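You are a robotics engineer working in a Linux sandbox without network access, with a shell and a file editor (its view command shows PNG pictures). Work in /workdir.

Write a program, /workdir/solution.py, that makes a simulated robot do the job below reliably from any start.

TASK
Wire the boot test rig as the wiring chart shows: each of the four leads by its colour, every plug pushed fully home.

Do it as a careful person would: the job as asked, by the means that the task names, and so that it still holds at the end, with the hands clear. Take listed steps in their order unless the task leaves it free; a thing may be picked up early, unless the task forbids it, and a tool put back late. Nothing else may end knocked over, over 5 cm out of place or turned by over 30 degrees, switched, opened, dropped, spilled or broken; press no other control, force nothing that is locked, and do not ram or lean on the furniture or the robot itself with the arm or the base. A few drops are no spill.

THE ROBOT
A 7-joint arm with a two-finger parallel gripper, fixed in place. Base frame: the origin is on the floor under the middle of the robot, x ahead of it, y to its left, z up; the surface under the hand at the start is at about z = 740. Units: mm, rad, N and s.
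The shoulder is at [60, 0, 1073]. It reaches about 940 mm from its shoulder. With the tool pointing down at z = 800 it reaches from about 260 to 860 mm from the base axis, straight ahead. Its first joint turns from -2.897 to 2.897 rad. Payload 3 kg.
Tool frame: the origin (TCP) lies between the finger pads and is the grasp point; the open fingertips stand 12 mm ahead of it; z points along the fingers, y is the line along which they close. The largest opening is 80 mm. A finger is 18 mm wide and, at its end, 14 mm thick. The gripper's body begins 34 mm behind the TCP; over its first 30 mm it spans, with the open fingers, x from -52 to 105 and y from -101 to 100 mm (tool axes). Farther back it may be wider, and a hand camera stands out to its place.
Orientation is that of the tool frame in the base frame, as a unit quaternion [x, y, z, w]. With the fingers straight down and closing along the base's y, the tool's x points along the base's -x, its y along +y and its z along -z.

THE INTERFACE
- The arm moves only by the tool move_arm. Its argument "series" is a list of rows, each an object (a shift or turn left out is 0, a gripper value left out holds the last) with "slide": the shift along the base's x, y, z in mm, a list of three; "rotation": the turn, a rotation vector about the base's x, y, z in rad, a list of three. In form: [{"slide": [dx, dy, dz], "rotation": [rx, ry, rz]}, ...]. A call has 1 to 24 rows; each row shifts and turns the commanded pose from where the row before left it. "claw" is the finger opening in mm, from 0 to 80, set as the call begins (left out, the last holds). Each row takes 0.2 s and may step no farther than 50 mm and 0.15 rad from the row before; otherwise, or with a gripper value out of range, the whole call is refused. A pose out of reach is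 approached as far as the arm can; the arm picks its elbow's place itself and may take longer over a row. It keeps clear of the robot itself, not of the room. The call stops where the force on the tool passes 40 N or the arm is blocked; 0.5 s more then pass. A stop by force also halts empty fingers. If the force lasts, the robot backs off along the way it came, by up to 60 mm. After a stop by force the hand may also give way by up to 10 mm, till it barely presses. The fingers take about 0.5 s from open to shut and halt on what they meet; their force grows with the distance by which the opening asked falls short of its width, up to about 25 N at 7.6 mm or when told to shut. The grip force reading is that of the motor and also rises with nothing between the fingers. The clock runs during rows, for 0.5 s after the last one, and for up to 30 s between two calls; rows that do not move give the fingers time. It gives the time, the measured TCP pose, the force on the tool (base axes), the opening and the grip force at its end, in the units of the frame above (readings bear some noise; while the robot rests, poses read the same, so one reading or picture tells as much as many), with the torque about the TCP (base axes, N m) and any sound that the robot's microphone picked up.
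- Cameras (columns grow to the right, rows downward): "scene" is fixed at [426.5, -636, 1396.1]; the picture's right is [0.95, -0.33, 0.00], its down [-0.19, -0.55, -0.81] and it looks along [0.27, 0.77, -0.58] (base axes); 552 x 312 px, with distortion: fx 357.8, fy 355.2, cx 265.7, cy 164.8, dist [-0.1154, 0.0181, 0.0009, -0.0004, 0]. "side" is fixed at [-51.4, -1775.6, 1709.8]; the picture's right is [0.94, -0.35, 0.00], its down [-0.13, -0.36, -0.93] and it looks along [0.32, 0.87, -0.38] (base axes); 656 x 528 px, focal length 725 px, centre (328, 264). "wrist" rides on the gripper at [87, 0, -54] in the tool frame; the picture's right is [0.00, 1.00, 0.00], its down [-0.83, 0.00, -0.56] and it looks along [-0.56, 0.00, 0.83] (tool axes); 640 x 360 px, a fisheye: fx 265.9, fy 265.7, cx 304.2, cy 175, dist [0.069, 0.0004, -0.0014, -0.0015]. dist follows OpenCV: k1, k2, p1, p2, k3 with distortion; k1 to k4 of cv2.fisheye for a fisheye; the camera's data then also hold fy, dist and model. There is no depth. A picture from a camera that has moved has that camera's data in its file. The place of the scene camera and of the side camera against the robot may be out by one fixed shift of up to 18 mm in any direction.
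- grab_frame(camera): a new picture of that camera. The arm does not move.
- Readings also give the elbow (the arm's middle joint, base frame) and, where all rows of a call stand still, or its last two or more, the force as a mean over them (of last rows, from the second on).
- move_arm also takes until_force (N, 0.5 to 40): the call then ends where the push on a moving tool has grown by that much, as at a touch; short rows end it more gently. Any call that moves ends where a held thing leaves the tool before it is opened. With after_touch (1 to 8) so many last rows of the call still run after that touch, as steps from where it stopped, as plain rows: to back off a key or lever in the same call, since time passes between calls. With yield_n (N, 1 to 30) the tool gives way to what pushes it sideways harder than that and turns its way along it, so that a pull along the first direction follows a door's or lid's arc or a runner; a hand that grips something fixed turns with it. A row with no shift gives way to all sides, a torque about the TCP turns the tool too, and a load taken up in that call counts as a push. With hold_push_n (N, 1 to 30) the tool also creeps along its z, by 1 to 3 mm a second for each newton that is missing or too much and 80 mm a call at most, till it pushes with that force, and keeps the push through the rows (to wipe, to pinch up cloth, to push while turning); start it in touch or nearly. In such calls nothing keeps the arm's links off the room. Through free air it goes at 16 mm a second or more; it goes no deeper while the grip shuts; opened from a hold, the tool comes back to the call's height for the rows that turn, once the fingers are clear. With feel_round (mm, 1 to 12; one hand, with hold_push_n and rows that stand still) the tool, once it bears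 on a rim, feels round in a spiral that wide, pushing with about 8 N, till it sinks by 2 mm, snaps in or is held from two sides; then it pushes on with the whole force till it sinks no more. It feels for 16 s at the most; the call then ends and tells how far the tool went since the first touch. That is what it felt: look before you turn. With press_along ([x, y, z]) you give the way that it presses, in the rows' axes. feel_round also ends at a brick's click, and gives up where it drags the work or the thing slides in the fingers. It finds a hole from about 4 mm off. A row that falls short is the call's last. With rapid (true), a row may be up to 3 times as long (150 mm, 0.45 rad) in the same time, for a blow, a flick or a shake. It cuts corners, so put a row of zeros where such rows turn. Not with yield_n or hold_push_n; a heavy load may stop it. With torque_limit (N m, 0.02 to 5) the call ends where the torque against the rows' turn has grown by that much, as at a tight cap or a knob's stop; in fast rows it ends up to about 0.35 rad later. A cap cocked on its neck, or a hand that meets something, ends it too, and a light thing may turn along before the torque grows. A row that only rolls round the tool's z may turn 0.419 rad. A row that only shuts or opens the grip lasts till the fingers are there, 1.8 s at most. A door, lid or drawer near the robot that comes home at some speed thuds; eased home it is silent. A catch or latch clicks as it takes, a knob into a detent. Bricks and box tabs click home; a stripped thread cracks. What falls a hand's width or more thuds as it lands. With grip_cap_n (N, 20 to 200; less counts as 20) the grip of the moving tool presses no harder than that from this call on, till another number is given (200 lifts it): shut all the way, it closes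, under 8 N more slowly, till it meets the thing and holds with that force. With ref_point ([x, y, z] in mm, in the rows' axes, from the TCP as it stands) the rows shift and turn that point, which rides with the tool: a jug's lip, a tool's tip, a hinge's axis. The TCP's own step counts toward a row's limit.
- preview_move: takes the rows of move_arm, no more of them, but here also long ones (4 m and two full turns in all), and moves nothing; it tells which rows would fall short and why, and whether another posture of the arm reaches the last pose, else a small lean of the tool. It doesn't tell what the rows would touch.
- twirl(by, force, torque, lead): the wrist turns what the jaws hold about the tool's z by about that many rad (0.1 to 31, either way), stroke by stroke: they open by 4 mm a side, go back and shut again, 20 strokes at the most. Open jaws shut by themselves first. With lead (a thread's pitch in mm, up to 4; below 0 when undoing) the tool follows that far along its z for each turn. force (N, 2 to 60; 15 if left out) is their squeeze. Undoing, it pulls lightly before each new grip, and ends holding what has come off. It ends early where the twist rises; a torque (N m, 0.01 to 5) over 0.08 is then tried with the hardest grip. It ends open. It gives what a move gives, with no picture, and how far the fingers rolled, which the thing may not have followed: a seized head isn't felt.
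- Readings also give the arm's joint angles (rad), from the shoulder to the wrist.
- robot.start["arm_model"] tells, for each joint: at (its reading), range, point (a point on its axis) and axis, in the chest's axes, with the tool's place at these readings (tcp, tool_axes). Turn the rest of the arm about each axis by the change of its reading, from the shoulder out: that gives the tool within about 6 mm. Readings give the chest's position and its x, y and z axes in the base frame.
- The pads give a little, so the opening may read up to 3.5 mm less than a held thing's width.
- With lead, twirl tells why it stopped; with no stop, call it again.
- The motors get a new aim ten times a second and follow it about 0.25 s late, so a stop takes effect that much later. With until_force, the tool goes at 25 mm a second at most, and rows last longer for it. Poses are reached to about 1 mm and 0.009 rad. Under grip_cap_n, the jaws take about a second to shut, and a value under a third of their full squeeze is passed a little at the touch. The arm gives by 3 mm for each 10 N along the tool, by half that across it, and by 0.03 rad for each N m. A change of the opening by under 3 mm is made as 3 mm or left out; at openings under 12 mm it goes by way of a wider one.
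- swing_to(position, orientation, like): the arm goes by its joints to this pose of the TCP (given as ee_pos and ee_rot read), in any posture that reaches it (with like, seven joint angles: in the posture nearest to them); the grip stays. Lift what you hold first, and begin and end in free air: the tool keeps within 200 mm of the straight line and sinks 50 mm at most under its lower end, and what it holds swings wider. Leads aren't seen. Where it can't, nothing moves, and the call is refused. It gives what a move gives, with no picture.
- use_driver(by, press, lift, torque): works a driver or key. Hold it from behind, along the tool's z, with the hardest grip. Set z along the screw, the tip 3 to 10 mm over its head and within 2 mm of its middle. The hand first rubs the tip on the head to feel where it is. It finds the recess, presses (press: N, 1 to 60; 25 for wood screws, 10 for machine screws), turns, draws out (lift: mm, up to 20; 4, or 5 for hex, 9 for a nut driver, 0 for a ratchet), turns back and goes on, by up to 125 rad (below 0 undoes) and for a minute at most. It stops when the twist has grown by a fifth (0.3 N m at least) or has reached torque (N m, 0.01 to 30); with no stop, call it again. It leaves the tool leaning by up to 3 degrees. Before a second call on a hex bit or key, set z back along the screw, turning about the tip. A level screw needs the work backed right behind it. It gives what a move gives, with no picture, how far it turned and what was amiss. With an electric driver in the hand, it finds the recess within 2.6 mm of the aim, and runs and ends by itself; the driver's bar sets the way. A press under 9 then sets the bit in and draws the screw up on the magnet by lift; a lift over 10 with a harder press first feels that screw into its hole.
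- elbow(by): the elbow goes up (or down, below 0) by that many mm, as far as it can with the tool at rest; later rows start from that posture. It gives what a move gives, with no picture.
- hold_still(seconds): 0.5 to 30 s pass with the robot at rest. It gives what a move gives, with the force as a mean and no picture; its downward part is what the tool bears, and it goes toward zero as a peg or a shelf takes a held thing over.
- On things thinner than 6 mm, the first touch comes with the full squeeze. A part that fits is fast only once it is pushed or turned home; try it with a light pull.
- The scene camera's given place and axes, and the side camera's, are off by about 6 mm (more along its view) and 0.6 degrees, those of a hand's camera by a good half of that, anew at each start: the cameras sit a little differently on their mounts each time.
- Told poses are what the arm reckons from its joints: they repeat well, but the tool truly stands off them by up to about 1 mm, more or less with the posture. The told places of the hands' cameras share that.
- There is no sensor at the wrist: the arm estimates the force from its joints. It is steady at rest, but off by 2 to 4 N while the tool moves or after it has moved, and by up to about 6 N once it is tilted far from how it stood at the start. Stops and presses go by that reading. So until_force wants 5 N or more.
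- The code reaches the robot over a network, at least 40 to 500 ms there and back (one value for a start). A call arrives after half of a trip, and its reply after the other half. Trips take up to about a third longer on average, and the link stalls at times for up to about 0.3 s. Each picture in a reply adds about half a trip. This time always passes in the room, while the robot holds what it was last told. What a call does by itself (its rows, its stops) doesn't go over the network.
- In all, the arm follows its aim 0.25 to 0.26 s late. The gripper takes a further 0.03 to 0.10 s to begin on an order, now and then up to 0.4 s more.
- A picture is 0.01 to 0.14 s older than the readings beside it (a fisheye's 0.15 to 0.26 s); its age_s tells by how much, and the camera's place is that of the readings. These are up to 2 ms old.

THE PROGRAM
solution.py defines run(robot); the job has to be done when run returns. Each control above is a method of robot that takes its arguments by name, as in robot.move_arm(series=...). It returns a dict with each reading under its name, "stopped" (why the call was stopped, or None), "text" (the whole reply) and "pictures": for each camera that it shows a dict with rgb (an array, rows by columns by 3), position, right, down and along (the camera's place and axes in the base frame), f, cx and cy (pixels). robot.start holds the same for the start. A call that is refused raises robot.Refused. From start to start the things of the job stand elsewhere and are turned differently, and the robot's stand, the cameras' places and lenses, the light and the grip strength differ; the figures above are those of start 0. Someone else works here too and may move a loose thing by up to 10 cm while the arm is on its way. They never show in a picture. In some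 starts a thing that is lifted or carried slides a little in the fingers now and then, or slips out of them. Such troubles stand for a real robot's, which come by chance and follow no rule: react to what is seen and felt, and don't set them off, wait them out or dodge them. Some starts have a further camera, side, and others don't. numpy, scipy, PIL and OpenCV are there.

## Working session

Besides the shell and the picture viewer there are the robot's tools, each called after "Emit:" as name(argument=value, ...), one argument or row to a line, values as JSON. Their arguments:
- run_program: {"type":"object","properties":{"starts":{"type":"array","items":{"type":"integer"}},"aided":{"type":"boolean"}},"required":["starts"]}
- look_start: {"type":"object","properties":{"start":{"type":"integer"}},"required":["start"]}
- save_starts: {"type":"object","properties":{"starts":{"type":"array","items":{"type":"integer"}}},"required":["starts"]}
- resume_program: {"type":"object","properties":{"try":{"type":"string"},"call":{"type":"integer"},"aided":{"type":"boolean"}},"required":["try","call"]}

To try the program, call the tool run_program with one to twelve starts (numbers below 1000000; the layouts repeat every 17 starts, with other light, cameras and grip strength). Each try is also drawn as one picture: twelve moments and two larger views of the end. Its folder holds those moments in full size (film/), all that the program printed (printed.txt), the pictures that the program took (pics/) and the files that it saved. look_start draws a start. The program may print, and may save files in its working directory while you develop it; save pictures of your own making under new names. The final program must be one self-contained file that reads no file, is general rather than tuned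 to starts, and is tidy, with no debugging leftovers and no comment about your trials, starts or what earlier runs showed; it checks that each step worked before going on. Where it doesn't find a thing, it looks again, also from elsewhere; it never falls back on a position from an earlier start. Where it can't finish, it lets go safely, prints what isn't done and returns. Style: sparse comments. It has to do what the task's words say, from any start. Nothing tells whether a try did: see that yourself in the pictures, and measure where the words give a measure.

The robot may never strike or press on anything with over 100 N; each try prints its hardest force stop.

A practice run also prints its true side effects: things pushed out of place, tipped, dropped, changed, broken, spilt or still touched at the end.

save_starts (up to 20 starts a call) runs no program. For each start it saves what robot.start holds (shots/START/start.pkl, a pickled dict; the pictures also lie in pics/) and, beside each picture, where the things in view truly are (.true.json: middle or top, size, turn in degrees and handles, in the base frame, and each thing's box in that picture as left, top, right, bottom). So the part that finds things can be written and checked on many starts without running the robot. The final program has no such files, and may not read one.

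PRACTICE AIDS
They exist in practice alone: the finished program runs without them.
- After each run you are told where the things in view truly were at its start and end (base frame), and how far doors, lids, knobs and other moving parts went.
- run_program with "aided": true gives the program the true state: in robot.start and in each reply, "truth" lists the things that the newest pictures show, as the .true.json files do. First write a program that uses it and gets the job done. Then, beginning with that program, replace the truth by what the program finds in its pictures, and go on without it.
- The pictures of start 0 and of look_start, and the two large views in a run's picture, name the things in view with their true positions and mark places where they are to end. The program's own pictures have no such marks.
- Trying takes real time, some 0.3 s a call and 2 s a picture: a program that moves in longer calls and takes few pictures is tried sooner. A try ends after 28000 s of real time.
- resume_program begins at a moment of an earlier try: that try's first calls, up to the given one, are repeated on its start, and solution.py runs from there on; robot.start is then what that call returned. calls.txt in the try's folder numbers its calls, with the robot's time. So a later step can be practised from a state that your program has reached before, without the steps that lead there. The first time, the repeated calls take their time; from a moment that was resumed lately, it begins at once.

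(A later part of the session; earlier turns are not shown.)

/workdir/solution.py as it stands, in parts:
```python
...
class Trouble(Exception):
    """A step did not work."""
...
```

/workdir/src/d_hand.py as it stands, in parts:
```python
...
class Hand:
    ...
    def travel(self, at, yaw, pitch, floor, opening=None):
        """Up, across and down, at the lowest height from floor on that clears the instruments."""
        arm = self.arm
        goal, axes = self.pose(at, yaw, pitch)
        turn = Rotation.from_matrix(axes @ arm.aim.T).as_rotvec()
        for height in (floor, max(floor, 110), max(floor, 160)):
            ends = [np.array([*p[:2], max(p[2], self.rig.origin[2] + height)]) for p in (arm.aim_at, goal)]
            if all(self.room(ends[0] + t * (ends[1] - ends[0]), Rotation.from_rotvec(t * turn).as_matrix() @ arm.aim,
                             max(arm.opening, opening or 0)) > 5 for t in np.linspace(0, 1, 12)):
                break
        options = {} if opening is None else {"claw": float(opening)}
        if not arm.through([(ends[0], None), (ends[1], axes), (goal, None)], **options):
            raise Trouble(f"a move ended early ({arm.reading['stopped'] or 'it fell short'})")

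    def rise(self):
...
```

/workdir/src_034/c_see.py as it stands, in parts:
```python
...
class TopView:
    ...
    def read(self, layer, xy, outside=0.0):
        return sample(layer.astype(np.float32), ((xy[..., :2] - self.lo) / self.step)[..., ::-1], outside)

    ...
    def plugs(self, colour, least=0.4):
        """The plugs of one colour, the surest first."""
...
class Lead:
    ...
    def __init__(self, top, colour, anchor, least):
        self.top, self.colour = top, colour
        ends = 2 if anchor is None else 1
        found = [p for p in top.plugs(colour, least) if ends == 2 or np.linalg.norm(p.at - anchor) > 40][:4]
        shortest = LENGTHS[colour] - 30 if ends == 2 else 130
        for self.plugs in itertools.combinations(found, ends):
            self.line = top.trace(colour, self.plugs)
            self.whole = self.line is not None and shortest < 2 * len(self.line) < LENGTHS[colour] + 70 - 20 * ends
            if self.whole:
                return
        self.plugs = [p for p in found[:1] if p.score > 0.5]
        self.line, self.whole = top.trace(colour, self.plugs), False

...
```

```bash
cut -c1-260 /tmp/bash_jobs.1000/5ded3dc12e65/stdout; tail -5 /tmp/bash_jobs.1000/5ded3dc12e65/stderr
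```

```text
2
64 runs 1972 lead sightings
027_start13272 [18, 19, 20] black ends 2 chosen [(-224, 191, 2, 0.74), (-201, 95, 4, 0.71)] len 346 True | cands [(-201, 95, 0.84), (-223, 191, 0.79), (-298, 82, 0.28), (-343, 110, 0.27)]
027_start13272 [25, 26, 27] black ends 2 chosen [(-224, 200, 6, 0.81), (-202, 95, 6, 0.73)] len 346 True | cands [(-223, 200, 0.86), (-201, 95, 0.83), (-349, 163, 0.29), (-295, 195, 0.27)]
027_start13272 [28, 29, 30] black ends 2 chosen [(-224, 200, 6, 0.8), (-200, 96, 6, 0.72)] len 348 True | cands [(-223, 200, 0.85), (-201, 95, 0.82), (-347, 152, 0.3), (-309, 194, 0.28)]
027_start13272 [31, 32, 33] black ends 2 chosen [(-225, 200, 6, 0.8), (-201, 95, 6, 0.76)] len 346 True | cands [(-224, 200, 0.87), (-201, 95, 0.85), (-349, 163, 0.29), (-314, 193, 0.27)]
027_start13272 [40] black ends 1 chosen [(-196, 68, -69, 0.78)] len 348 True | cands [(-196, 68, 0.9), (-96, 204, 0.33), (-227, 154, 0.27)]
027_start14293 [30, 31] black ends 2 chosen [(-178, 237, 12, 0.83), (-159, 128, 9, 0.7)] len 354 True | cands [(-159, 128, 0.87), (-179, 237, 0.81), (-293, 123, 0.42), (-213, 123, 0.36)]
027_start14293 [32, 33] black ends 2 chosen [(-179, 236, 11, 0.79), (-160, 124, 6, 0.78)] len 348 True | cands [(-179, 237, 0.89), (-160, 124, 0.87), (-304, 180, 0.31), (-295, 130, 0.3)]
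027_start14293 [37, 38] black ends 2 chosen [(-179, 236, 10, 0.77), (-160, 124, 6, 0.73)] len 348 True | cands [(-179, 237, 0.89), (-161, 124, 0.85), (-305, 148, 0.28), (-273, 113, 0.28)]
027_start14293 [39, 40] black ends 2 chosen [(-202, 123, 5, 0.78), (-218, 226, 6, 0.78)] len 346 True | cands [(-202, 123, 0.89), (-217, 226, 0.86), (-350, 177, 0.3), (-271, 217, 0.28)]
027_start15314 [9, 10, 11, 12, 13, 14] black ends 2 chosen [(-87, 200, 20, 0.75), (-122, 305, 20, 0.62)] len 356 True | cands [(-88, 199, 0.8), (-124, 304, 0.76)]
027_start15314 [15, 16, 17] black ends 2 chosen [(-123, 305, 20, 0.75), (-87, 200, 17, 0.72)] len 348 True | cands [(-123, 305, 0.88), (-88, 200, 0.82)]
027_start15314 [33, 34] black ends 2 chosen [(-232, 282, 6, 0.81), (-200, 181, 7, 0.72)] len 346 True | cands [(-200, 181, 0.88), (-231, 282, 0.85), (-356, 224, 0.3), (-313, 165, 0.28)]
027_start15314 [36] black ends 1 chosen [(-173, 223, 77, 0.81)] len 276 True | cands [(-173, 223, 0.89), (-239, -205, 0.36)]
027_start16335 [9, 10, 11, 12, 13, 14] black ends 2 chosen [(-71, 191, 23, 0.74), (-110, 293, 21, 0.56)] len 356 True | cands [(-72, 191, 0.82), (-113, 292, 0.74)]
027_start16335 [15, 16, 17] black ends 2 chosen [(-236, 267, 7, 0.82), (-200, 175, 11, 0.72)] len 344 True | cands [(-235, 267, 0.85), (-200, 175, 0.84), (-302, 261, 0.27), (-334, 163, 0.27)]
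027_start16335 [18, 19, 20, 21] black ends 2 chosen [(-236, 267, 8, 0.77), (-199, 175, 11, 0.71)] len 346 True | cands [(-234, 267, 0.81), (-199, 175, 0.8), (-356, 223, 0.28)]
027_start16335 [22, 23, 24, 25] black ends 2 chosen [(-237, 267, 8, 0.77), (-199, 175, 11, 0.67)] len 344 True | cands [(-200, 175, 0.83), (-234, 267, 0.8), (-351, 186, 0.28), (-356, 223, 0.28)]
027_start16335 [32, 33, 34] black ends 2 chosen [(-236, 267, 8, 0.8), (-198, 174, 11, 0.7)] len 346 True | cands [(-199, 175, 0.84), (-235, 267, 0.82), (-356, 223, 0.28)]
027_start16335 [35, 36, 37] black ends 2 chosen [(-236, 267, 8, 0.78), (-199, 175, 11, 0.68)] len 348 True | cands [(-200, 175, 0.84), (-235, 267, 0.83), (-357, 205, 0.28)]
027_start16335 [41, 42] black ends 2 chosen [(-235, 267, 8, 0.82), (-199, 174, 10, 0.74)] len 346 True | cands [(-234, 267, 0.86), (-199, 175, 0.84), (-353, 213, 0.3)]
027_start16335 [45] black ends 1 chosen [(-162, 181, 61, 0.81)] len 336 True | cands [(-162, 181, 0.9)]
027_start17356 [9, 10, 11, 12, 13, 14] black ends 2 chosen [(-88, 215, 32, 0.67), (-145, 308, 31, 0.63)] len 356 True | cands [(-89, 214, 0.8), (-147, 307, 0.75)]
027_start17356 [18, 19, 20] black ends 2 chosen [(-243, 274, 13, 0.82), (-196, 188, 15, 0.69)] len 348 True | cands [(-242, 274, 0.83), (-197, 188, 0.81), (-347, 179, 0.28), (-359, 219, 0.27)]
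027_start17356 [21, 22, 23] black ends 2 chosen [(-243, 274, 13, 0.82), (-196, 188, 15, 0.71)] len 348 True | cands [(-242, 274, 0.82), (-196, 188, 0.82), (-359, 219, 0.28)]
027_start17356 [27, 28, 29] black ends 2 chosen [(-243, 274, 13, 0.81), (-196, 188, 15, 0.71)] len 348 True | cands [(-197, 188, 0.82), (-243, 275, 0.82)]
027_start17356 [30, 31, 32] black ends 2 chosen [(-242, 274, 13, 0.82), (-196, 188, 16, 0.7)] len 346 True | cands [(-242, 274, 0.82), (-196, 188, 0.81)]
027_start17356 [33, 34, 35] black ends 2 chosen [(-243, 275, 13, 0.83), (-196, 188, 15, 0.72)] len 348 True | cands [(-243, 275, 0.83), (-196, 189, 0.83), (-359, 220, 0.28), (-348, 180, 0.27)]
027_start17356 [39, 40] black ends 2 chosen [(-243, 274, 13, 0.83), (-196, 188, 15, 0.73)] len 348 True | cands [(-243, 274, 0.83), (-197, 188, 0.81), (-358, 203, 0.28)]
027_start340017 [9, 10, 11, 12, 13, 14, 15] black ends 2 chosen [(-60, 227, 14, 0.65)] len 36 False | cands [(-61, 228, 0.84), (-33, 122, 0.79)]
027_start340017 [16, 17, 18, 19, 20, 21, 22, 23, 24, 25, 26] black ends 2 chosen [(-61, 227, 15, 0.7), (-33, 120, 13, 0.65)] len 350 True | cands [(-61, 227, 0.87), (-34, 121, 0.83)]
027_start340017 [27, 28, 29] black ends 2 chosen [(-61, 228, 15, 0.73), (-33, 121, 13, 0.64)] len 352 True | cands [(-61, 228, 0.88), (-34, 121, 0.8)]
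027_start340017 [30, 31, 32] black ends 2 chosen [(-136, 211, 7, 0.71), (-112, 114, 7, 0.65)] len 348 True | cands [(-136, 211, 0.88), (-112, 115, 0.83)]
027_start340017 [34] black ends 1 chosen [(-129, 211, 57, 0.7)] len 328 True | cands [(-129, 211, 0.86)]
027_start451234 [9, 10, 11, 12, 13, 14, 15] black ends 2 chosen [(-51, 372, 10, 0.8), (-30, 264, 9, 0.59)] len 350 True | cands [(-51, 372, 0.81), (-32, 264, 0.76)]
027_start451234 [19, 20, 21, 22] black ends 2 chosen [(-222, 372, 10, 0.82), (-204, 252, 3, 0.62)] len 346 True | cands [(-222, 372, 0.82), (-206, 252, 0.76), (-348, 289, 0.29)]
027_start451234 [29, 30, 31] black ends 2 chosen [(-222, 372, 10, 0.83), (-204, 251, 3, 0.67)] len 348 True | cands [(-222, 372, 0.83), (-205, 252, 0.77), (-349, 290, 0.29)]
027_start451234 [32, 33, 34] black ends 2 chosen [(-221, 372, 10, 0.82), (-204, 251, 3, 0.66)] len 346 True | cands [(-221, 372, 0.82), (-204, 252, 0.75), (-350, 314, 0.29)]
027_start451234 [58] black ends 1 chosen [(-149, 195, 60, 0.45)] len 234 True | cands [(-149, 194, 0.71)]
027_start451234 [67, 68, 69, 70, 71, 72, 73, 74] black ends 1 chosen [(-190, 143, 68, 0.64)] len 36 False | cands [(-190, 143, 0.8)]
027_start451234 [75, 76, 77, 78, 79, 80, 81, 82] black ends 1 chosen [(-163, 164, 57, 0.55)] len 40 False | cands [(-163, 165, 0.71)]
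027_start562448 [16, 17, 18, 19] black ends 2 chosen [(-221, 371, 9, 0.84), (-204, 266, 10, 0.74)] len 344 True | cands [(-204, 266, 0.85), (-221, 371, 0.84), (-345, 329, 0.29), (-311, 359, 0.27)]
027_start562448 [27, 28, 29] black ends 2 chosen [(-221, 371, 10, 0.86), (-203, 266, 10, 0.76)] len 346 True | cands [(-203, 267, 0.87), (-221, 371, 0.86), (-347, 285, 0.29), (-351, 316, 0.28)]
027_start562448 [30, 31, 32] black ends 2 chosen [(-222, 372, 10, 0.87), (-203, 267, 10, 0.76)] len 346 True | cands [(-204, 267, 0.88), (-222, 372, 0.87), (-346, 330, 0.29)]
027_start562448 [33, 34, 35] black ends 2 chosen [(-222, 371, 10, 0.86), (-203, 266, 10, 0.75)] len 348 True | cands [(-203, 267, 0.88), (-222, 371, 0.86), (-341, 281, 0.29), (-351, 314, 0.29)]
027_start562448 [40, 41] black ends 2 chosen [(-221, 371, 10, 0.87), (-203, 266, 10, 0.77)] len 346 True | cands [(-221, 371, 0.87), (-203, 267, 0.86), (-297, 246, 0.28), (-351, 315, 0.28)]
027_start673651 [9, 10, 11, 12, 13, 14] black ends 2 chosen [(-73, 204, 14, 0.69), (-95, 311, 13, 0.57)] len 358 True | cands [(-74, 203, 0.8), (-96, 310, 0.73)]
027_start673651 [15, 16, 17] black ends 2 chosen [(-224, 289, 2, 0.79), (-204, 191, 5, 0.69)] len 346 True | cands [(-223, 289, 0.88), (-206, 192, 0.8), (-348, 248, 0.3)]
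027_start673651 [25, 26, 27] black ends 2 chosen [(-223, 289, 2, 0.77), (-204, 191, 6, 0.68)] len 346 True | cands [(-223, 289, 0.86), (-205, 192, 0.79), (-351, 220, 0.27)]
027_start673651 [44] black ends 1 chosen [(-162, 212, 69, 0.73)] len 266 True | cands [(-163, 212, 0.86)]
027_start784866 [9, 10, 11, 12] black ends 2 chosen [(-97, 198, 28, 0.78), (-43, 97, 22, 0.71)] len 354 True | cands [(-43, 97, 0.88), (-98, 198, 0.83), (-177, 161, 0.29)]
027_start784866 [16, 17] black ends 2 chosen [(-98, 196, 27, 0.69), (-42, 96, 21, 0.69)] len 350 True | cands [(-43, 96, 0.87), (-97, 197, 0.87)]
027_start784866 [18, 19] black ends 2 chosen [(-42, 96, 21, 0.71), (-98, 197, 27, 0.68)] len 350 True | cands [(-43, 96, 0.87), (-96, 198, 0.86)]
027_start784866 [23] black ends 2 chosen [(-97, 197, 27, 0.72), (-42, 96, 21, 0.68)] len 354 True | cands [(-43, 96, 0.88), (-97, 197, 0.87)]
027_start784866 [24, 25] black ends 2 chosen [(-122, 202, 12, 0.78), (-45, 98, 9, 0.72)] len 350 True | cands [(-45, 98, 0.88), (-121, 202, 0.88), (-218, 118, 0.35)]
027_start896079 [9, 10, 11, 12, 13, 14] black ends 2 chosen [(-73, 204, 13, 0.73), (-94, 311, 15, 0.44)] len 356 True | cands [(-75, 203, 0.78), (-97, 310, 0.7), (-223, 260, 0.28)]
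027_start896079 [15, 16, 17] black ends 2 chosen [(-224, 292, 5, 0.79), (-202, 195, 6, 0.75)] len 346 True | cands [(-223, 292, 0.89), (-202, 195, 0.85), (-302, 183, 0.3), (-353, 241, 0.28)]
027_start896079 [18, 19, 20] black ends 2 chosen [(-224, 293, 5, 0.79), (-203, 196, 6, 0.74)] len 346 True | cands [(-223, 293, 0.86), (-202, 196, 0.84), (-350, 260, 0.28), (-296, 179, 0.27)]
027_start896079 [25, 26, 27] black ends 2 chosen [(-224, 292, 5, 0.79), (-202, 195, 6, 0.74)] len 346 True | cands [(-202, 195, 0.88), (-223, 292, 0.86), (-349, 259, 0.28), (-323, 280, 0.28)]
027_start896079 [28, 29, 30] black ends 2 chosen [(-224, 292, 5, 0.8), (-202, 195, 6, 0.74)] len 346 True | cands [(-223, 292, 0.88), (-202, 196, 0.88), (-296, 179, 0.29), (-353, 238, 0.28)]
027_start896079 [34, 35] black ends 2 chosen [(-224, 292, 5, 0.82), (-202, 195, 6, 0.73)] len 346 True | cands [(-202, 195, 0.89), (-223, 292, 0.86), (-354, 242, 0.29), (-259, 192, 0.27)]
027_start896079 [37] black ends 1 chosen [(-161, 210, 68, 0.8)] len 274 True | cands [(-161, 210, 0.9)]
027_start907301 [19, 20, 21] black ends 2 chosen [(-110, 298, -25, 0.8), (-161, 200, -28, 0.67)] len 346 True | cands [(-111, 299, 0.89), (-161, 201, 0.85), (-251, 325, 0.3), (-236, 338, 0.29)]
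027_start907301 [22, 23, 24] black ends 2 chosen [(-110, 298, -25, 0.82), (-161, 201, -27, 0.67)] len 346 True | cands [(-110, 299, 0.89), (-161, 201, 0.86), (-249, 329, 0.29), (-220, 234, 0.28)]
027_start907301 [25, 26, 27] black ends 2 chosen [(-110, 299, -26, 0.8), (-161, 201, -28, 0.66)] len 348 True | cands [(-110, 299, 0.88), (-161, 202, 0.85), (-251, 327, 0.3)]
027_start907301 [31, 32] black ends 2 chosen [(-110, 298, -25, 0.8), (-160, 200, -27, 0.64)] len 348 True | cands [(-110, 299, 0.89), (-161, 201, 0.83), (-220, 234, 0.29), (-236, 338, 0.28)]
027_start907301 [36] black ends 1 chosen [(-144, 218, 64, 0.75)] len 272 True | cands [(-145, 218, 0.89)]
027_start907301 [37] black ends 1 chosen [(-164, 166, 59, 0.76)] len 346 True | cands [(-164, 167, 0.88)]
028_start1712 [27] red ends 1 chosen [(-22, 63, 3, 0.43)] len 228 True | cands [(-200, 174, 0.85), (-229, 132, 0.47)]
028_start1715 [67] red ends 1 chosen [(-22, 270, -3, 0.56)] len 236 True | cands [(-207, 96, 0.73), (-216, 240, 0.38)]
030_start673651 [47] yellow ends 1 chosen [(-23, -9, 9, 0.44)] len 284 True | cands [(-213, -242, 0.53)]
036_start213593 [37] yellow ends 1 chosen [(-222, -242, 160, 0.46)] len 224 True | cands [(-181, -119, 0.85), (-222, -242, 0.46), (-91, -252, 0.31), (-190, -256, 0.3)]
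036_start213593 [38] yellow ends 1 chosen [(-205, -245, 154, 0.5)] len 210 True | cands [(-182, -119, 0.82), (-205, -245, 0.5), (-118, -263, 0.27)]
036_start213593 [39] yellow ends 1 chosen [(-193, -250, 155, 0.4)] len 198 True | cands [(-182, -118, 0.84), (-193, -250, 0.4)]
036_start213593 [40] yellow ends 1 chosen [(-193, -255, 164, 0.46)] len 194 True | cands [(-182, -116, 0.78), (-193, -255, 0.46)]

real	11m34.167s
user	21m26.132s
sys	0m43.239s
```

```bash
cd /workdir && python3 - <<'E'
p='src/c_see.py'; s=open(p).read()
old="""        found = [p for p in top.plugs(colour, least) if ends == 2 or np.linalg.norm(p.at - anchor) > 40][:4]
"""
new=old+"""        # Next to sure plugs, a much poorer likeness is only a thick spot in the cable.
        found = [p for p in found if p.score > found[:ends][-1].score - 0.15]
"""
assert old in s; open(p,'w').write(s.replace(old,new))
p='src/d_hand.py'; s=open(p).read()
old='''            raise Trouble(f"a move ended early ({arm.reading['stopped'] or 'it fell short'})")\n'''; assert old in s
s=s.replace(old,'''            raise Trouble((arm.reading["stopped"] or "a move fell short").split(";")[0])\n'''); open(p,'w').write(s)
E
./final.sh; diff solution.py solution_034.py; rm -rf src_037; cp -r src src_037; cp solution.py solution_037.py
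python3 -c "
import random
random.seed(37)
print([17*random.randint(1000,58000)+k for k in (5,6,8,10,11,12,14,16,2,4,9,0)])"
```

```text
1241 solution.py
440c440
<             print(f"Looking again: {trouble}.")
---
>             print(trouble)
631,632d630
<         # Next to sure plugs, a much poorer likeness is only a thick spot in the cable.
<         found = [p for p in found if p.score > found[:ends][-1].score - 0.15]
748c746
<             raise Trouble((arm.reading["stopped"] or "a move fell short").split(";")[0])
---
>             raise Trouble("a move was stopped or fell short")
1073,1074d1070
<                 # Off the mat a plug's shadow looks much like the black lead.
<                 cost += 100 * (1 - self.top.read(self.top.mat, at - [10, 0]))
[776820, 694099, 119059, 705323, 758364, 955004, 849028, 946797, 723811, 590788, 56483, 720035]
```

Emit:
run_program(
  starts=[776820,694099,119059,705323,758364,955004,849028,946797,723811,590788,56483,720035],
)

```text
start 776820: the program ran to its end; ended at 490 s after 251 calls; force stops 0; side effects: none; picture: runs/037_start776820/film.png
truly, at the start (base frame, mm): red lead middle [558.0, 274.0, 744.0]; red plug middle [641.0, 355.0, 747.0], turned -80.0 degrees; red plug middle [664.0, 227.0, 747.0], turned -80.0 degrees; black lead middle [600.0, 478.0, 744.0]; black plug middle [680.0, 552.0, 747.0], turned -78.0 degrees; black plug middle [703.0, 445.0, 747.0], turned -78.0 degrees; yellow lead middle [462.0, -46.0, 744.0]; yellow plug middle [561.0, 32.0, 748.0], turned -86.0 degrees; yellow plug middle [562.0, -118.0, 747.0], turned -88.0 degrees; white lead middle [543.0, 34.0, 744.0]; white plug middle [607.0, 162.0, 746.0], turned -71.0 degrees; white plug middle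 [672.0, -28.0, 746.0], turned -71.0 degrees
truly, at the end (base frame, mm): red lead middle [628.0, 370.0, 766.0]; red plug middle [717.0, 460.0, 784.0], turned -91.0 degrees; red plug middle [717.0, 277.0, 783.0], turned -91.0 degrees; black lead middle [627.0, 300.0, 769.0]; black plug middle [717.0, 370.0, 784.0], turned -91.0 degrees; black plug middle [717.0, 229.0, 784.0], turned -90.0 degrees; yellow lead middle [627.0, 82.0, 763.0]; yellow plug middle [717.0, 181.0, 784.0], turned -90.0 degrees; yellow plug middle [717.0, -17.0, 784.0], turned -90.0 degrees; white lead middle [626.0, -1.0, 768.0]; white plug middle [715.0, 133.0, 784.0], turned -90.0 degrees; white plug middle [715.0, -135.0, 784.0], turned -90.0 degrees; heat tape roll middle [965.0, 670.0, 750.0], turned -90.0 degrees
All four leads are wired.

start 694099: the program ran to its end; ended at 520 s after 288 calls; force stops 0; side effects: none; picture: runs/037_start694099/film.png
truly, at the start (base frame, mm): red lead middle [584.0, 140.0, 744.0]; red plug middle [691.0, 184.0, 747.0], turned -102.0 degrees; red plug middle [664.0, 57.0, 747.0], turned -102.0 degrees; black lead middle [688.0, 466.0, 744.0]; black plug middle [797.0, 473.0, 747.0], turned -116.0 degrees; black plug middle [748.0, 375.0, 747.0], turned -116.0 degrees; yellow lead middle [621.0, -238.0, 744.0]; yellow plug middle [723.0, -168.0, 747.0], turned -93.0 degrees; yellow plug middle [716.0, -318.0, 747.0], turned -93.0 degrees; white lead middle [545.0, 13.0, 744.0]; white plug middle [594.0, 148.0, 747.0], turned -63.0 degrees; white plug middle [679.0, -31.0, 746.0], turned -64.0 degrees
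truly, at the end (base frame, mm): red lead middle [678.0, 319.0, 768.0]; red plug middle [767.0, 410.0, 784.0], turned -90.0 degrees; red plug middle [767.0, 227.0, 784.0], turned -91.0 degrees; black lead middle [677.0, 250.0, 769.0]; black plug middle [767.0, 320.0, 784.0], turned -91.0 degrees; black plug middle [767.0, 179.0, 784.0], turned -90.0 degrees; yellow lead middle [676.0, 32.0, 767.0]; yellow plug middle [767.0, 131.0, 784.0], turned -90.0 degrees; yellow plug middle [767.0, -67.0, 784.0], turned -90.0 degrees; white lead middle [677.0, -51.0, 767.0]; white plug middle [765.0, 83.0, 785.0], turned -90.0 degrees; white plug middle [765.0, -185.0, 784.0], turned -90.0 degrees; heat tape roll middle [1015.0, 620.0, 750.0], turned -90.0 degrees
All four leads are wired.

start 119059: the program ran to its end; ended at 333 s after 210 calls; force stops 0; side effects: none; picture: runs/037_start119059/film.png
truly, at the start (base frame, mm): red lead middle [544.0, 269.0, 746.0]; red plug middle [656.0, 301.0, 747.0], turned -108.0 degrees; red plug middle [614.0, 172.0, 748.0], turned -111.0 degrees; black lead middle [562.0, 414.0, 744.0]; black plug middle [658.0, 463.0, 747.0], turned -93.0 degrees; black plug middle [652.0, 353.0, 747.0], turned -93.0 degrees; yellow lead middle [545.0, 7.0, 746.0]; yellow plug middle [623.0, 102.0, 747.0], turned -77.0 degrees; yellow plug middle [660.0, -45.0, 747.0], turned -78.0 degrees; white lead middle [563.0, 109.0, 744.0]; white plug middle [635.0, 232.0, 746.0], turned -78.0 degrees; white plug middle [687.0, 37.0, 746.0], turned -75.0 degrees
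truly, at the end (base frame, mm): red lead middle [628.0, 418.0, 767.0]; red plug middle [717.0, 510.0, 784.0], turned -90.0 degrees; red plug middle [717.0, 327.0, 784.0], turned -90.0 degrees; black lead middle [627.0, 350.0, 769.0]; black plug middle [717.0, 420.0, 784.0], turned -91.0 degrees; black plug middle [717.0, 279.0, 784.0], turned -90.0 degrees; yellow lead middle [627.0, 132.0, 763.0]; yellow plug middle [717.0, 231.0, 784.0], turned -90.0 degrees; yellow plug middle [717.0, 33.0, 784.0], turned -90.0 degrees; white lead middle [626.0, 49.0, 767.0]; white plug middle [715.0, 183.0, 784.0], turned -90.0 degrees; white plug middle [715.0, -85.0, 784.0], turned -90.0 degrees; heat tape roll middle [965.0, 720.0, 750.0], turned -90.0 degrees
All four leads are wired.

start 705323: the program ran to its end; ended at 408 s after 233 calls; force stops 0; side effects: none; picture: runs/037_start705323/film.png
truly, at the start (base frame, mm): red lead middle [561.0, 261.0, 744.0]; red plug middle [666.0, 291.0, 747.0], turned -110.0 degrees; red plug middle [641.0, 176.0, 747.0], turned -104.0 degrees; black lead middle [626.0, 261.0, 746.0]; black plug middle [683.0, 352.0, 748.0], turned -63.0 degrees; black plug middle [737.0, 252.0, 747.0], turned -67.0 degrees; yellow lead middle [539.0, -196.0, 743.0]; yellow plug middle [630.0, -111.0, 747.0], turned -84.0 degrees; yellow plug middle [645.0, -261.0, 747.0], turned -84.0 degrees; white lead middle [599.0, 56.0, 744.0]; white plug middle [728.0, 118.0, 746.0], turned -109.0 degrees; white plug middle [663.0, -72.0, 746.0], turned -109.0 degrees
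truly, at the end (base frame, mm): red lead middle [678.0, 320.0, 769.0]; red plug middle [767.0, 410.0, 784.0], turned -91.0 degrees; red plug middle [767.0, 227.0, 784.0], turned -90.0 degrees; black lead middle [678.0, 250.0, 767.0]; black plug middle [767.0, 320.0, 784.0], turned -91.0 degrees; black plug middle [767.0, 179.0, 784.0], turned -90.0 degrees; yellow lead middle [676.0, 32.0, 766.0]; yellow plug middle [767.0, 131.0, 784.0], turned -90.0 degrees; yellow plug middle [767.0, -67.0, 784.0], turned -90.0 degrees; white lead middle [678.0, -51.0, 763.0]; white plug middle [765.0, 83.0, 784.0], turned -90.0 degrees; white plug middle [765.0, -185.0, 784.0], turned -90.0 degrees; heat tape roll middle [1015.0, 620.0, 750.0], turned -90.0 degrees
All four leads are wired.

start 758364: the program ran to its end; ended at 492 s after 274 calls; force stops 0; side effects: none; picture: runs/037_start758364/film.png
truly, at the start (base frame, mm): red lead middle [509.0, 209.0, 745.0]; red plug middle [600.0, 281.0, 747.0], turned -86.0 degrees; red plug middle [610.0, 152.0, 748.0], turned -86.0 degrees; black lead middle [512.0, 496.0, 744.0]; black plug middle [621.0, 503.0, 747.0], turned -117.0 degrees; black plug middle [571.0, 405.0, 747.0], turned -117.0 degrees; yellow lead middle [550.0, -142.0, 744.0]; yellow plug middle [663.0, -92.0, 747.0], turned -103.0 degrees; yellow plug middle [628.0, -238.0, 747.0], turned -103.0 degrees; white lead middle [553.0, 129.0, 744.0]; white plug middle [684.0, 186.0, 746.0], turned -111.0 degrees; white plug middle [612.0, -1.0, 746.0], turned -111.0 degrees
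truly, at the end (base frame, mm): red lead middle [629.0, 369.0, 767.0]; red plug middle [717.0, 460.0, 784.0], turned -90.0 degrees; red plug middle [717.0, 277.0, 784.0], turned -90.0 degrees; black lead middle [628.0, 300.0, 768.0]; black plug middle [717.0, 370.0, 783.0], turned -91.0 degrees; black plug middle [717.0, 229.0, 784.0], turned -90.0 degrees; yellow lead middle [626.0, 82.0, 766.0]; yellow plug middle [717.0, 181.0, 784.0], turned -90.0 degrees; yellow plug middle [717.0, -17.0, 784.0], turned -90.0 degrees; white lead middle [628.0, -1.0, 764.0]; white plug middle [715.0, 133.0, 784.0], turned -90.0 degrees; white plug middle [715.0, -135.0, 784.0], turned -90.0 degrees; heat tape roll middle [965.0, 670.0, 750.0], turned -90.0 degrees
All four leads are wired.

start 955004: the program ran to its end; ended at 504 s after 283 calls; force stops 0; side effects: none; picture: runs/037_start955004/film.png
truly, at the start (base frame, mm): red lead middle [596.0, 364.0, 745.0]; red plug middle [693.0, 428.0, 747.0], turned -90.0 degrees; red plug middle [691.0, 299.0, 747.0], turned -90.0 degrees; black lead middle [609.0, 402.0, 744.0]; black plug middle [680.0, 483.0, 747.0], turned -71.0 degrees; black plug middle [715.0, 378.0, 747.0], turned -74.0 degrees; yellow lead middle [586.0, -103.0, 744.0]; yellow plug middle [674.0, -16.0, 747.0], turned -83.0 degrees; yellow plug middle [694.0, -165.0, 747.0], turned -83.0 degrees; white lead middle [576.0, 167.0, 744.0]; white plug middle [698.0, 241.0, 746.0], turned -103.0 degrees; white plug middle [651.0, 46.0, 746.0], turned -103.0 degrees
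truly, at the end (base frame, mm): red lead middle [628.0, 419.0, 768.0]; red plug middle [717.0, 510.0, 784.0], turned -91.0 degrees; red plug middle [717.0, 327.0, 784.0], turned -90.0 degrees; black lead middle [627.0, 350.0, 769.0]; black plug middle [717.0, 420.0, 784.0], turned -91.0 degrees; black plug middle [717.0, 279.0, 784.0], turned -90.0 degrees; yellow lead middle [626.0, 132.0, 766.0]; yellow plug middle [717.0, 231.0, 784.0], turned -90.0 degrees; yellow plug middle [717.0, 33.0, 784.0], turned -90.0 degrees; white lead middle [628.0, 49.0, 766.0]; white plug middle [715.0, 183.0, 784.0], turned -90.0 degrees; white plug middle [715.0, -85.0, 784.0], turned -90.0 degrees; heat tape roll middle [965.0, 720.0, 750.0], turned -90.0 degrees
Trying again: the white plug did not go into boot USB.
All four leads are wired.

start 849028: the program ran to its end; ended at 451 s after 258 calls; force stops 0; side effects: none; picture: runs/037_start849028/film.png
truly, at the start (base frame, mm): red lead middle [588.0, 240.0, 744.0]; red plug middle [685.0, 304.0, 747.0], turned -91.0 degrees; red plug middle [684.0, 174.0, 747.0], turned -91.0 degrees; black lead middle [537.0, 376.0, 744.0]; black plug middle [608.0, 459.0, 747.0], turned -71.0 degrees; black plug middle [643.0, 354.0, 747.0], turned -71.0 degrees; yellow lead middle [501.0, -109.0, 743.0]; yellow plug middle [625.0, -104.0, 747.0], turned -125.0 degrees; yellow plug middle [538.0, -227.0, 747.0], turned -125.0 degrees; white lead middle [521.0, 178.0, 744.0]; white plug middle [647.0, 244.0, 747.0], turned -106.0 degrees; white plug middle [590.0, 53.0, 746.0], turned -107.0 degrees
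truly, at the end (base frame, mm): red lead middle [629.0, 320.0, 767.0]; red plug middle [717.0, 410.0, 784.0], turned -91.0 degrees; red plug middle [717.0, 227.0, 784.0], turned -90.0 degrees; black lead middle [627.0, 250.0, 769.0]; black plug middle [717.0, 320.0, 784.0], turned -91.0 degrees; black plug middle [717.0, 179.0, 784.0], turned -90.0 degrees; yellow lead middle [626.0, 32.0, 766.0]; yellow plug middle [717.0, 131.0, 784.0], turned -90.0 degrees; yellow plug middle [717.0, -67.0, 784.0], turned -90.0 degrees; white lead middle [629.0, -50.0, 758.0]; white plug middle [715.0, 83.0, 783.0], turned -90.0 degrees; white plug middle [715.0, -185.0, 783.0], turned -90.0 degrees; heat tape roll middle [965.0, 620.0, 750.0], turned -90.0 degrees
All four leads are wired.

start 946797: the program ran to its end; ended at 411 s after 252 calls; force stops 0; side effects: none; picture: runs/037_start946797/film.png
truly, at the start (base frame, mm): red lead middle [520.0, 308.0, 745.0]; red plug middle [595.0, 395.0, 747.0], turned -75.0 degrees; red plug middle [631.0, 270.0, 747.0], turned -74.0 degrees; black lead middle [533.0, 467.0, 744.0]; black plug middle [584.0, 563.0, 747.0], turned -59.0 degrees; black plug middle [642.0, 469.0, 747.0], turned -59.0 degrees; yellow lead middle [562.0, -21.0, 744.0]; yellow plug middle [666.0, 47.0, 747.0], turned -94.0 degrees; yellow plug middle [656.0, -103.0, 747.0], turned -94.0 degrees; white lead middle [522.0, 236.0, 744.0]; white plug middle [625.0, 340.0, 746.0], turned -84.0 degrees; white plug middle [628.0, 141.0, 746.0], turned -90.0 degrees
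truly, at the end (base frame, mm): red lead middle [628.0, 419.0, 768.0]; red plug middle [717.0, 510.0, 784.0], turned -90.0 degrees; red plug middle [717.0, 327.0, 784.0], turned -90.0 degrees; black lead middle [627.0, 350.0, 770.0]; black plug middle [717.0, 420.0, 784.0], turned -91.0 degrees; black plug middle [717.0, 279.0, 784.0], turned -90.0 degrees; yellow lead middle [626.0, 132.0, 766.0]; yellow plug middle [717.0, 231.0, 784.0], turned -90.0 degrees; yellow plug middle [717.0, 33.0, 784.0], turned -90.0 degrees; white lead middle [628.0, 48.0, 762.0]; white plug middle [715.0, 183.0, 784.0], turned -90.0 degrees; white plug middle [715.0, -85.0, 784.0], turned -90.0 degrees; heat tape roll middle [965.0, 720.0, 750.0], turned -90.0 degrees
All four leads are wired.

start 723811: the program ran to its end; ended at 423 s after 234 calls; force stops 0; side effects: none; picture: runs/037_start723811/film.png
truly, at the start (base frame, mm): red lead middle [516.0, 309.0, 744.0]; red plug middle [582.0, 405.0, 747.0], turned -69.0 degrees; red plug middle [629.0, 283.0, 747.0], turned -69.0 degrees; black lead middle [544.0, 498.0, 744.0]; black plug middle [600.0, 591.0, 747.0], turned -61.0 degrees; black plug middle [652.0, 495.0, 747.0], turned -61.0 degrees; yellow lead middle [605.0, -95.0, 744.0]; yellow plug middle [685.0, 0.0, 747.0], turned -77.0 degrees; yellow plug middle [718.0, -146.0, 747.0], turned -77.0 degrees; white lead middle [485.0, 229.0, 744.0]; white plug middle [588.0, 328.0, 746.0], turned -91.0 degrees; white plug middle [586.0, 128.0, 746.0], turned -91.0 degrees
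truly, at the end (base frame, mm): red lead middle [628.0, 419.0, 768.0]; red plug middle [717.0, 510.0, 784.0], turned -91.0 degrees; red plug middle [717.0, 327.0, 784.0], turned -90.0 degrees; black lead middle [627.0, 350.0, 770.0]; black plug middle [717.0, 420.0, 784.0], turned -91.0 degrees; black plug middle [717.0, 279.0, 784.0], turned -90.0 degrees; yellow lead middle [626.0, 132.0, 767.0]; yellow plug middle [717.0, 231.0, 784.0], turned -90.0 degrees; yellow plug middle [717.0, 33.0, 784.0], turned -90.0 degrees; white lead middle [628.0, 48.0, 765.0]; white plug middle [715.0, 183.0, 784.0], turned -90.0 degrees; white plug middle [715.0, -85.0, 784.0], turned -90.0 degrees; heat tape roll middle [965.0, 720.0, 750.0], turned -90.0 degrees
All four leads are wired.

start 590788: the program ran to its end; ended at 587 s after 278 calls; force stops 0; side effects: none; picture: runs/037_start590788/film.png
truly, at the start (base frame, mm): red lead middle [567.0, 255.0, 744.0]; red plug middle [670.0, 310.0, 747.0], turned -96.0 degrees; red plug middle [656.0, 181.0, 747.0], turned -96.0 degrees; black lead middle [574.0, 462.0, 744.0]; black plug middle [683.0, 460.0, 747.0], turned -121.0 degrees; black plug middle [626.0, 366.0, 747.0], turned -121.0 degrees; yellow lead middle [579.0, -2.0, 745.0]; yellow plug middle [641.0, 106.0, 747.0], turned -66.0 degrees; yellow plug middle [699.0, -31.0, 747.0], turned -66.0 degrees; white lead middle [549.0, 123.0, 745.0]; white plug middle [649.0, 226.0, 746.0], turned -88.0 degrees; white plug middle [653.0, 26.0, 746.0], turned -88.0 degrees
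truly, at the end (base frame, mm): red lead middle [628.0, 419.0, 770.0]; red plug middle [717.0, 510.0, 784.0], turned -91.0 degrees; red plug middle [717.0, 327.0, 784.0], turned -90.0 degrees; black lead middle [628.0, 350.0, 768.0]; black plug middle [717.0, 420.0, 784.0], turned -90.0 degrees; black plug middle [717.0, 279.0, 784.0], turned -90.0 degrees; yellow lead middle [627.0, 132.0, 764.0]; yellow plug middle [717.0, 231.0, 784.0], turned -90.0 degrees; yellow plug middle [717.0, 33.0, 784.0], turned -90.0 degrees; white lead middle [626.0, 49.0, 768.0]; white plug middle [715.0, 183.0, 784.0], turned -90.0 degrees; white plug middle [715.0, -85.0, 784.0], turned -90.0 degrees; heat tape roll middle [965.0, 720.0, 750.0], turned -90.0 degrees
All four leads are wired.

start 56483: the program ran to its end; ended at 532 s after 281 calls; force stops 0; side effects: none; picture: runs/037_start56483/film.png
truly, at the start (base frame, mm): red lead middle [592.0, 199.0, 745.0]; red plug middle [670.0, 285.0, 747.0], turned -76.0 degrees; red plug middle [701.0, 159.0, 747.0], turned -76.0 degrees; black lead middle [554.0, 491.0, 744.0]; black plug middle [634.0, 565.0, 747.0], turned -77.0 degrees; black plug middle [658.0, 457.0, 747.0], turned -77.0 degrees; yellow lead middle [668.0, -203.0, 744.0]; yellow plug middle [706.0, -85.0, 747.0], turned -55.0 degrees; yellow plug middle [792.0, -208.0, 747.0], turned -55.0 degrees; white lead middle [528.0, 132.0, 744.0]; white plug middle [626.0, 235.0, 746.0], turned -88.0 degrees; white plug middle [633.0, 35.0, 746.0], turned -88.0 degrees
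truly, at the end (base frame, mm): red lead middle [629.0, 419.0, 766.0]; red plug middle [717.0, 510.0, 784.0], turned -90.0 degrees; red plug middle [717.0, 327.0, 784.0], turned -91.0 degrees; black lead middle [628.0, 350.0, 768.0]; black plug middle [717.0, 420.0, 784.0], turned -91.0 degrees; black plug middle [717.0, 279.0, 784.0], turned -90.0 degrees; yellow lead middle [627.0, 130.0, 764.0]; yellow plug middle [717.0, 231.0, 784.0], turned -90.0 degrees; yellow plug middle [717.0, 33.0, 784.0], turned -90.0 degrees; white lead middle [628.0, 49.0, 764.0]; white plug middle [715.0, 183.0, 784.0], turned -90.0 degrees; white plug middle [715.0, -85.0, 784.0], turned -90.0 degrees; heat tape roll middle [965.0, 720.0, 750.0], turned -90.0 degrees
All four leads are wired.

start 720035: the program ran to its end; ended at 682 s after 334 calls; force stops 1, the hardest at 40 N; side effects: none; picture: runs/037_start720035/film.png
truly, at the start (base frame, mm): red lead middle [618.0, 177.0, 744.0]; red plug middle [727.0, 216.0, 747.0], turned -104.0 degrees; red plug middle [695.0, 90.0, 747.0], turned -104.0 degrees; black lead middle [644.0, 306.0, 744.0]; black plug middle [720.0, 383.0, 747.0], turned -75.0 degrees; black plug middle [748.0, 277.0, 747.0], turned -75.0 degrees; yellow lead middle [708.0, -152.0, 744.0]; yellow plug middle [838.0, -121.0, 747.0], turned -119.0 degrees; yellow plug middle [765.0, -249.0, 747.0], turned -119.0 degrees; white lead middle [570.0, 2.0, 744.0]; white plug middle [619.0, 135.0, 747.0], turned -65.0 degrees; white plug middle [705.0, -45.0, 746.0], turned -65.0 degrees
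truly, at the end (base frame, mm): red lead middle [678.0, 319.0, 770.0]; red plug middle [767.0, 410.0, 784.0], turned -90.0 degrees; red plug middle [767.0, 227.0, 784.0], turned -90.0 degrees; black lead middle [678.0, 249.0, 767.0]; black plug middle [767.0, 320.0, 784.0], turned -90.0 degrees; black plug middle [767.0, 179.0, 784.0], turned -90.0 degrees; yellow lead middle [678.0, 17.0, 763.0]; yellow plug middle [767.0, 131.0, 784.0], turned -90.0 degrees; yellow plug middle [767.0, -67.0, 784.0], turned -90.0 degrees; white lead middle [676.0, -51.0, 767.0]; white plug middle [765.0, 83.0, 784.0], turned -90.0 degrees; white plug middle [765.0, -185.0, 784.0], turned -90.0 degrees; heat tape roll middle [1015.0, 620.0, 750.0], turned -90.0 degrees
Trying again: the red plug did not go into supply +.
All four leads are wired.
```

View /workdir/runs/037_start720035/film.png

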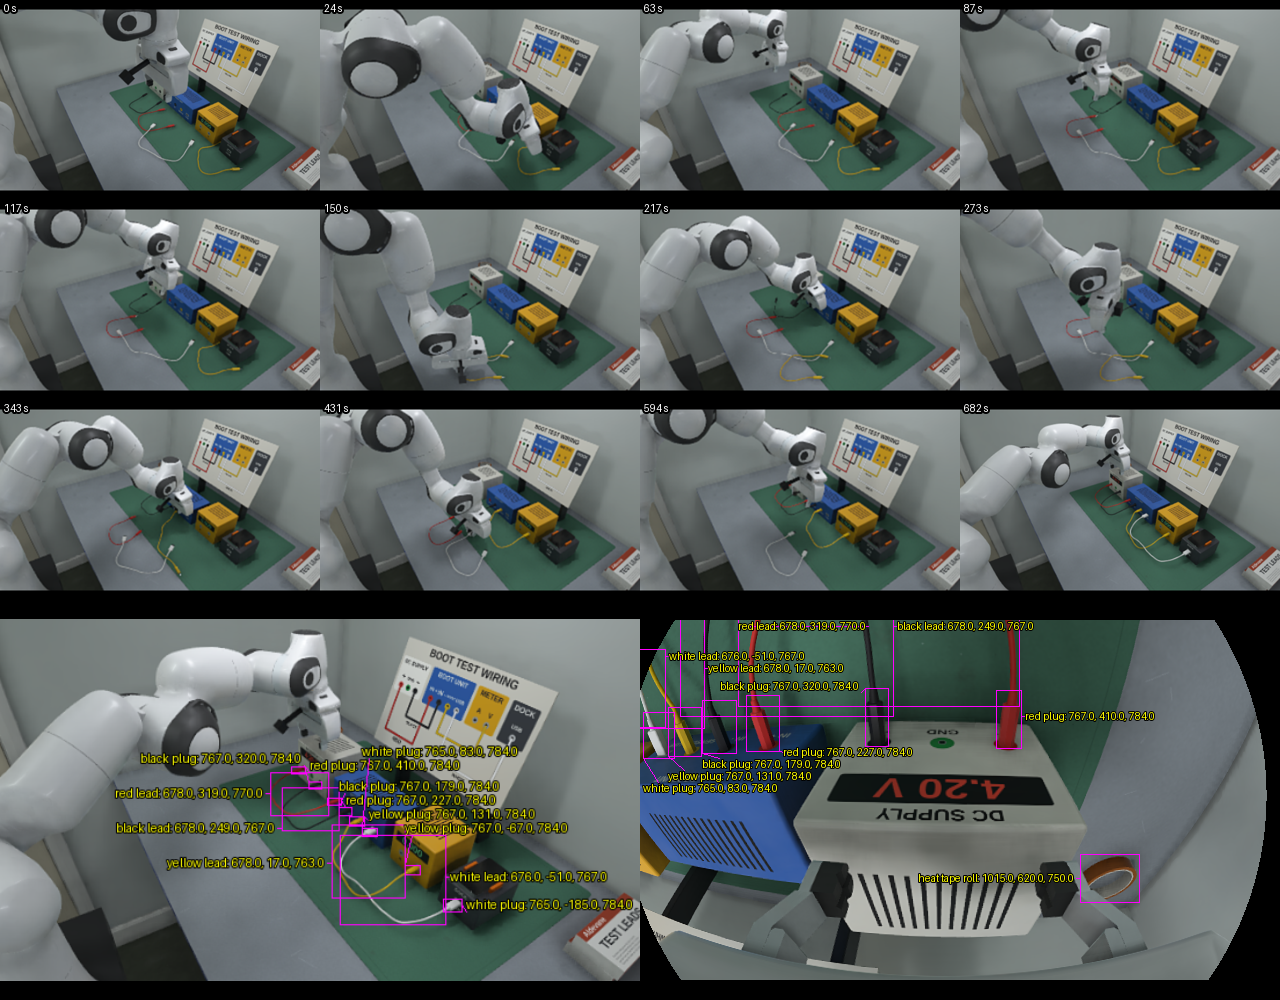

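```bash
cd /workdir && cmp solution.py runs/037_start720035/solution.py && cmp solution.py solution_037.py && echo "same file as run"; grep -n 'dbg\|open(\|pickle\|truth\|import ' solution.py; grep -n -i 'stop\|force' runs/037_start720035/calls.txt | head; awk 'NF>4' runs/037_start720035/calls.txt | head -5
```

```text
same file as run
2:import contextlib
3:import itertools
4:from collections import namedtuple
6:import cv2
7:import numpy as np
8:from scipy import ndimage, sparse
9:from scipy.optimize import least_squares
10:from scipy.sparse.csgraph import dijkstra
11:from scipy.spatial.transform import Rotation
932:    def with_open(self, count):
936:        return max((overlap(colour, points) for colour in self.with_open(0)), default=0)
962:        for colour in self.with_open(0):
982:        for harmless in ([], self.with_open(2)):
1013:            if not any(lead.hidden_by(colour).any() for colour in self.with_open(0)):
1047:        loops = [colour for colour in self.with_open(0) if overlap(colour, lead.line[0]) > 0]
1141:            if abs(aside) > 320 and len(lead.plugs) == 2 and self.with_open(0):
1164:        self.observe(self.with_open(1) or self.with_open(2))
1213:                if "pop" in arm.sounds or len(self.with_open(0)) == len(CHART):
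1216:                    if len(self.with_open(0)) == len(CHART) and "pop" not in arm.sounds:
```

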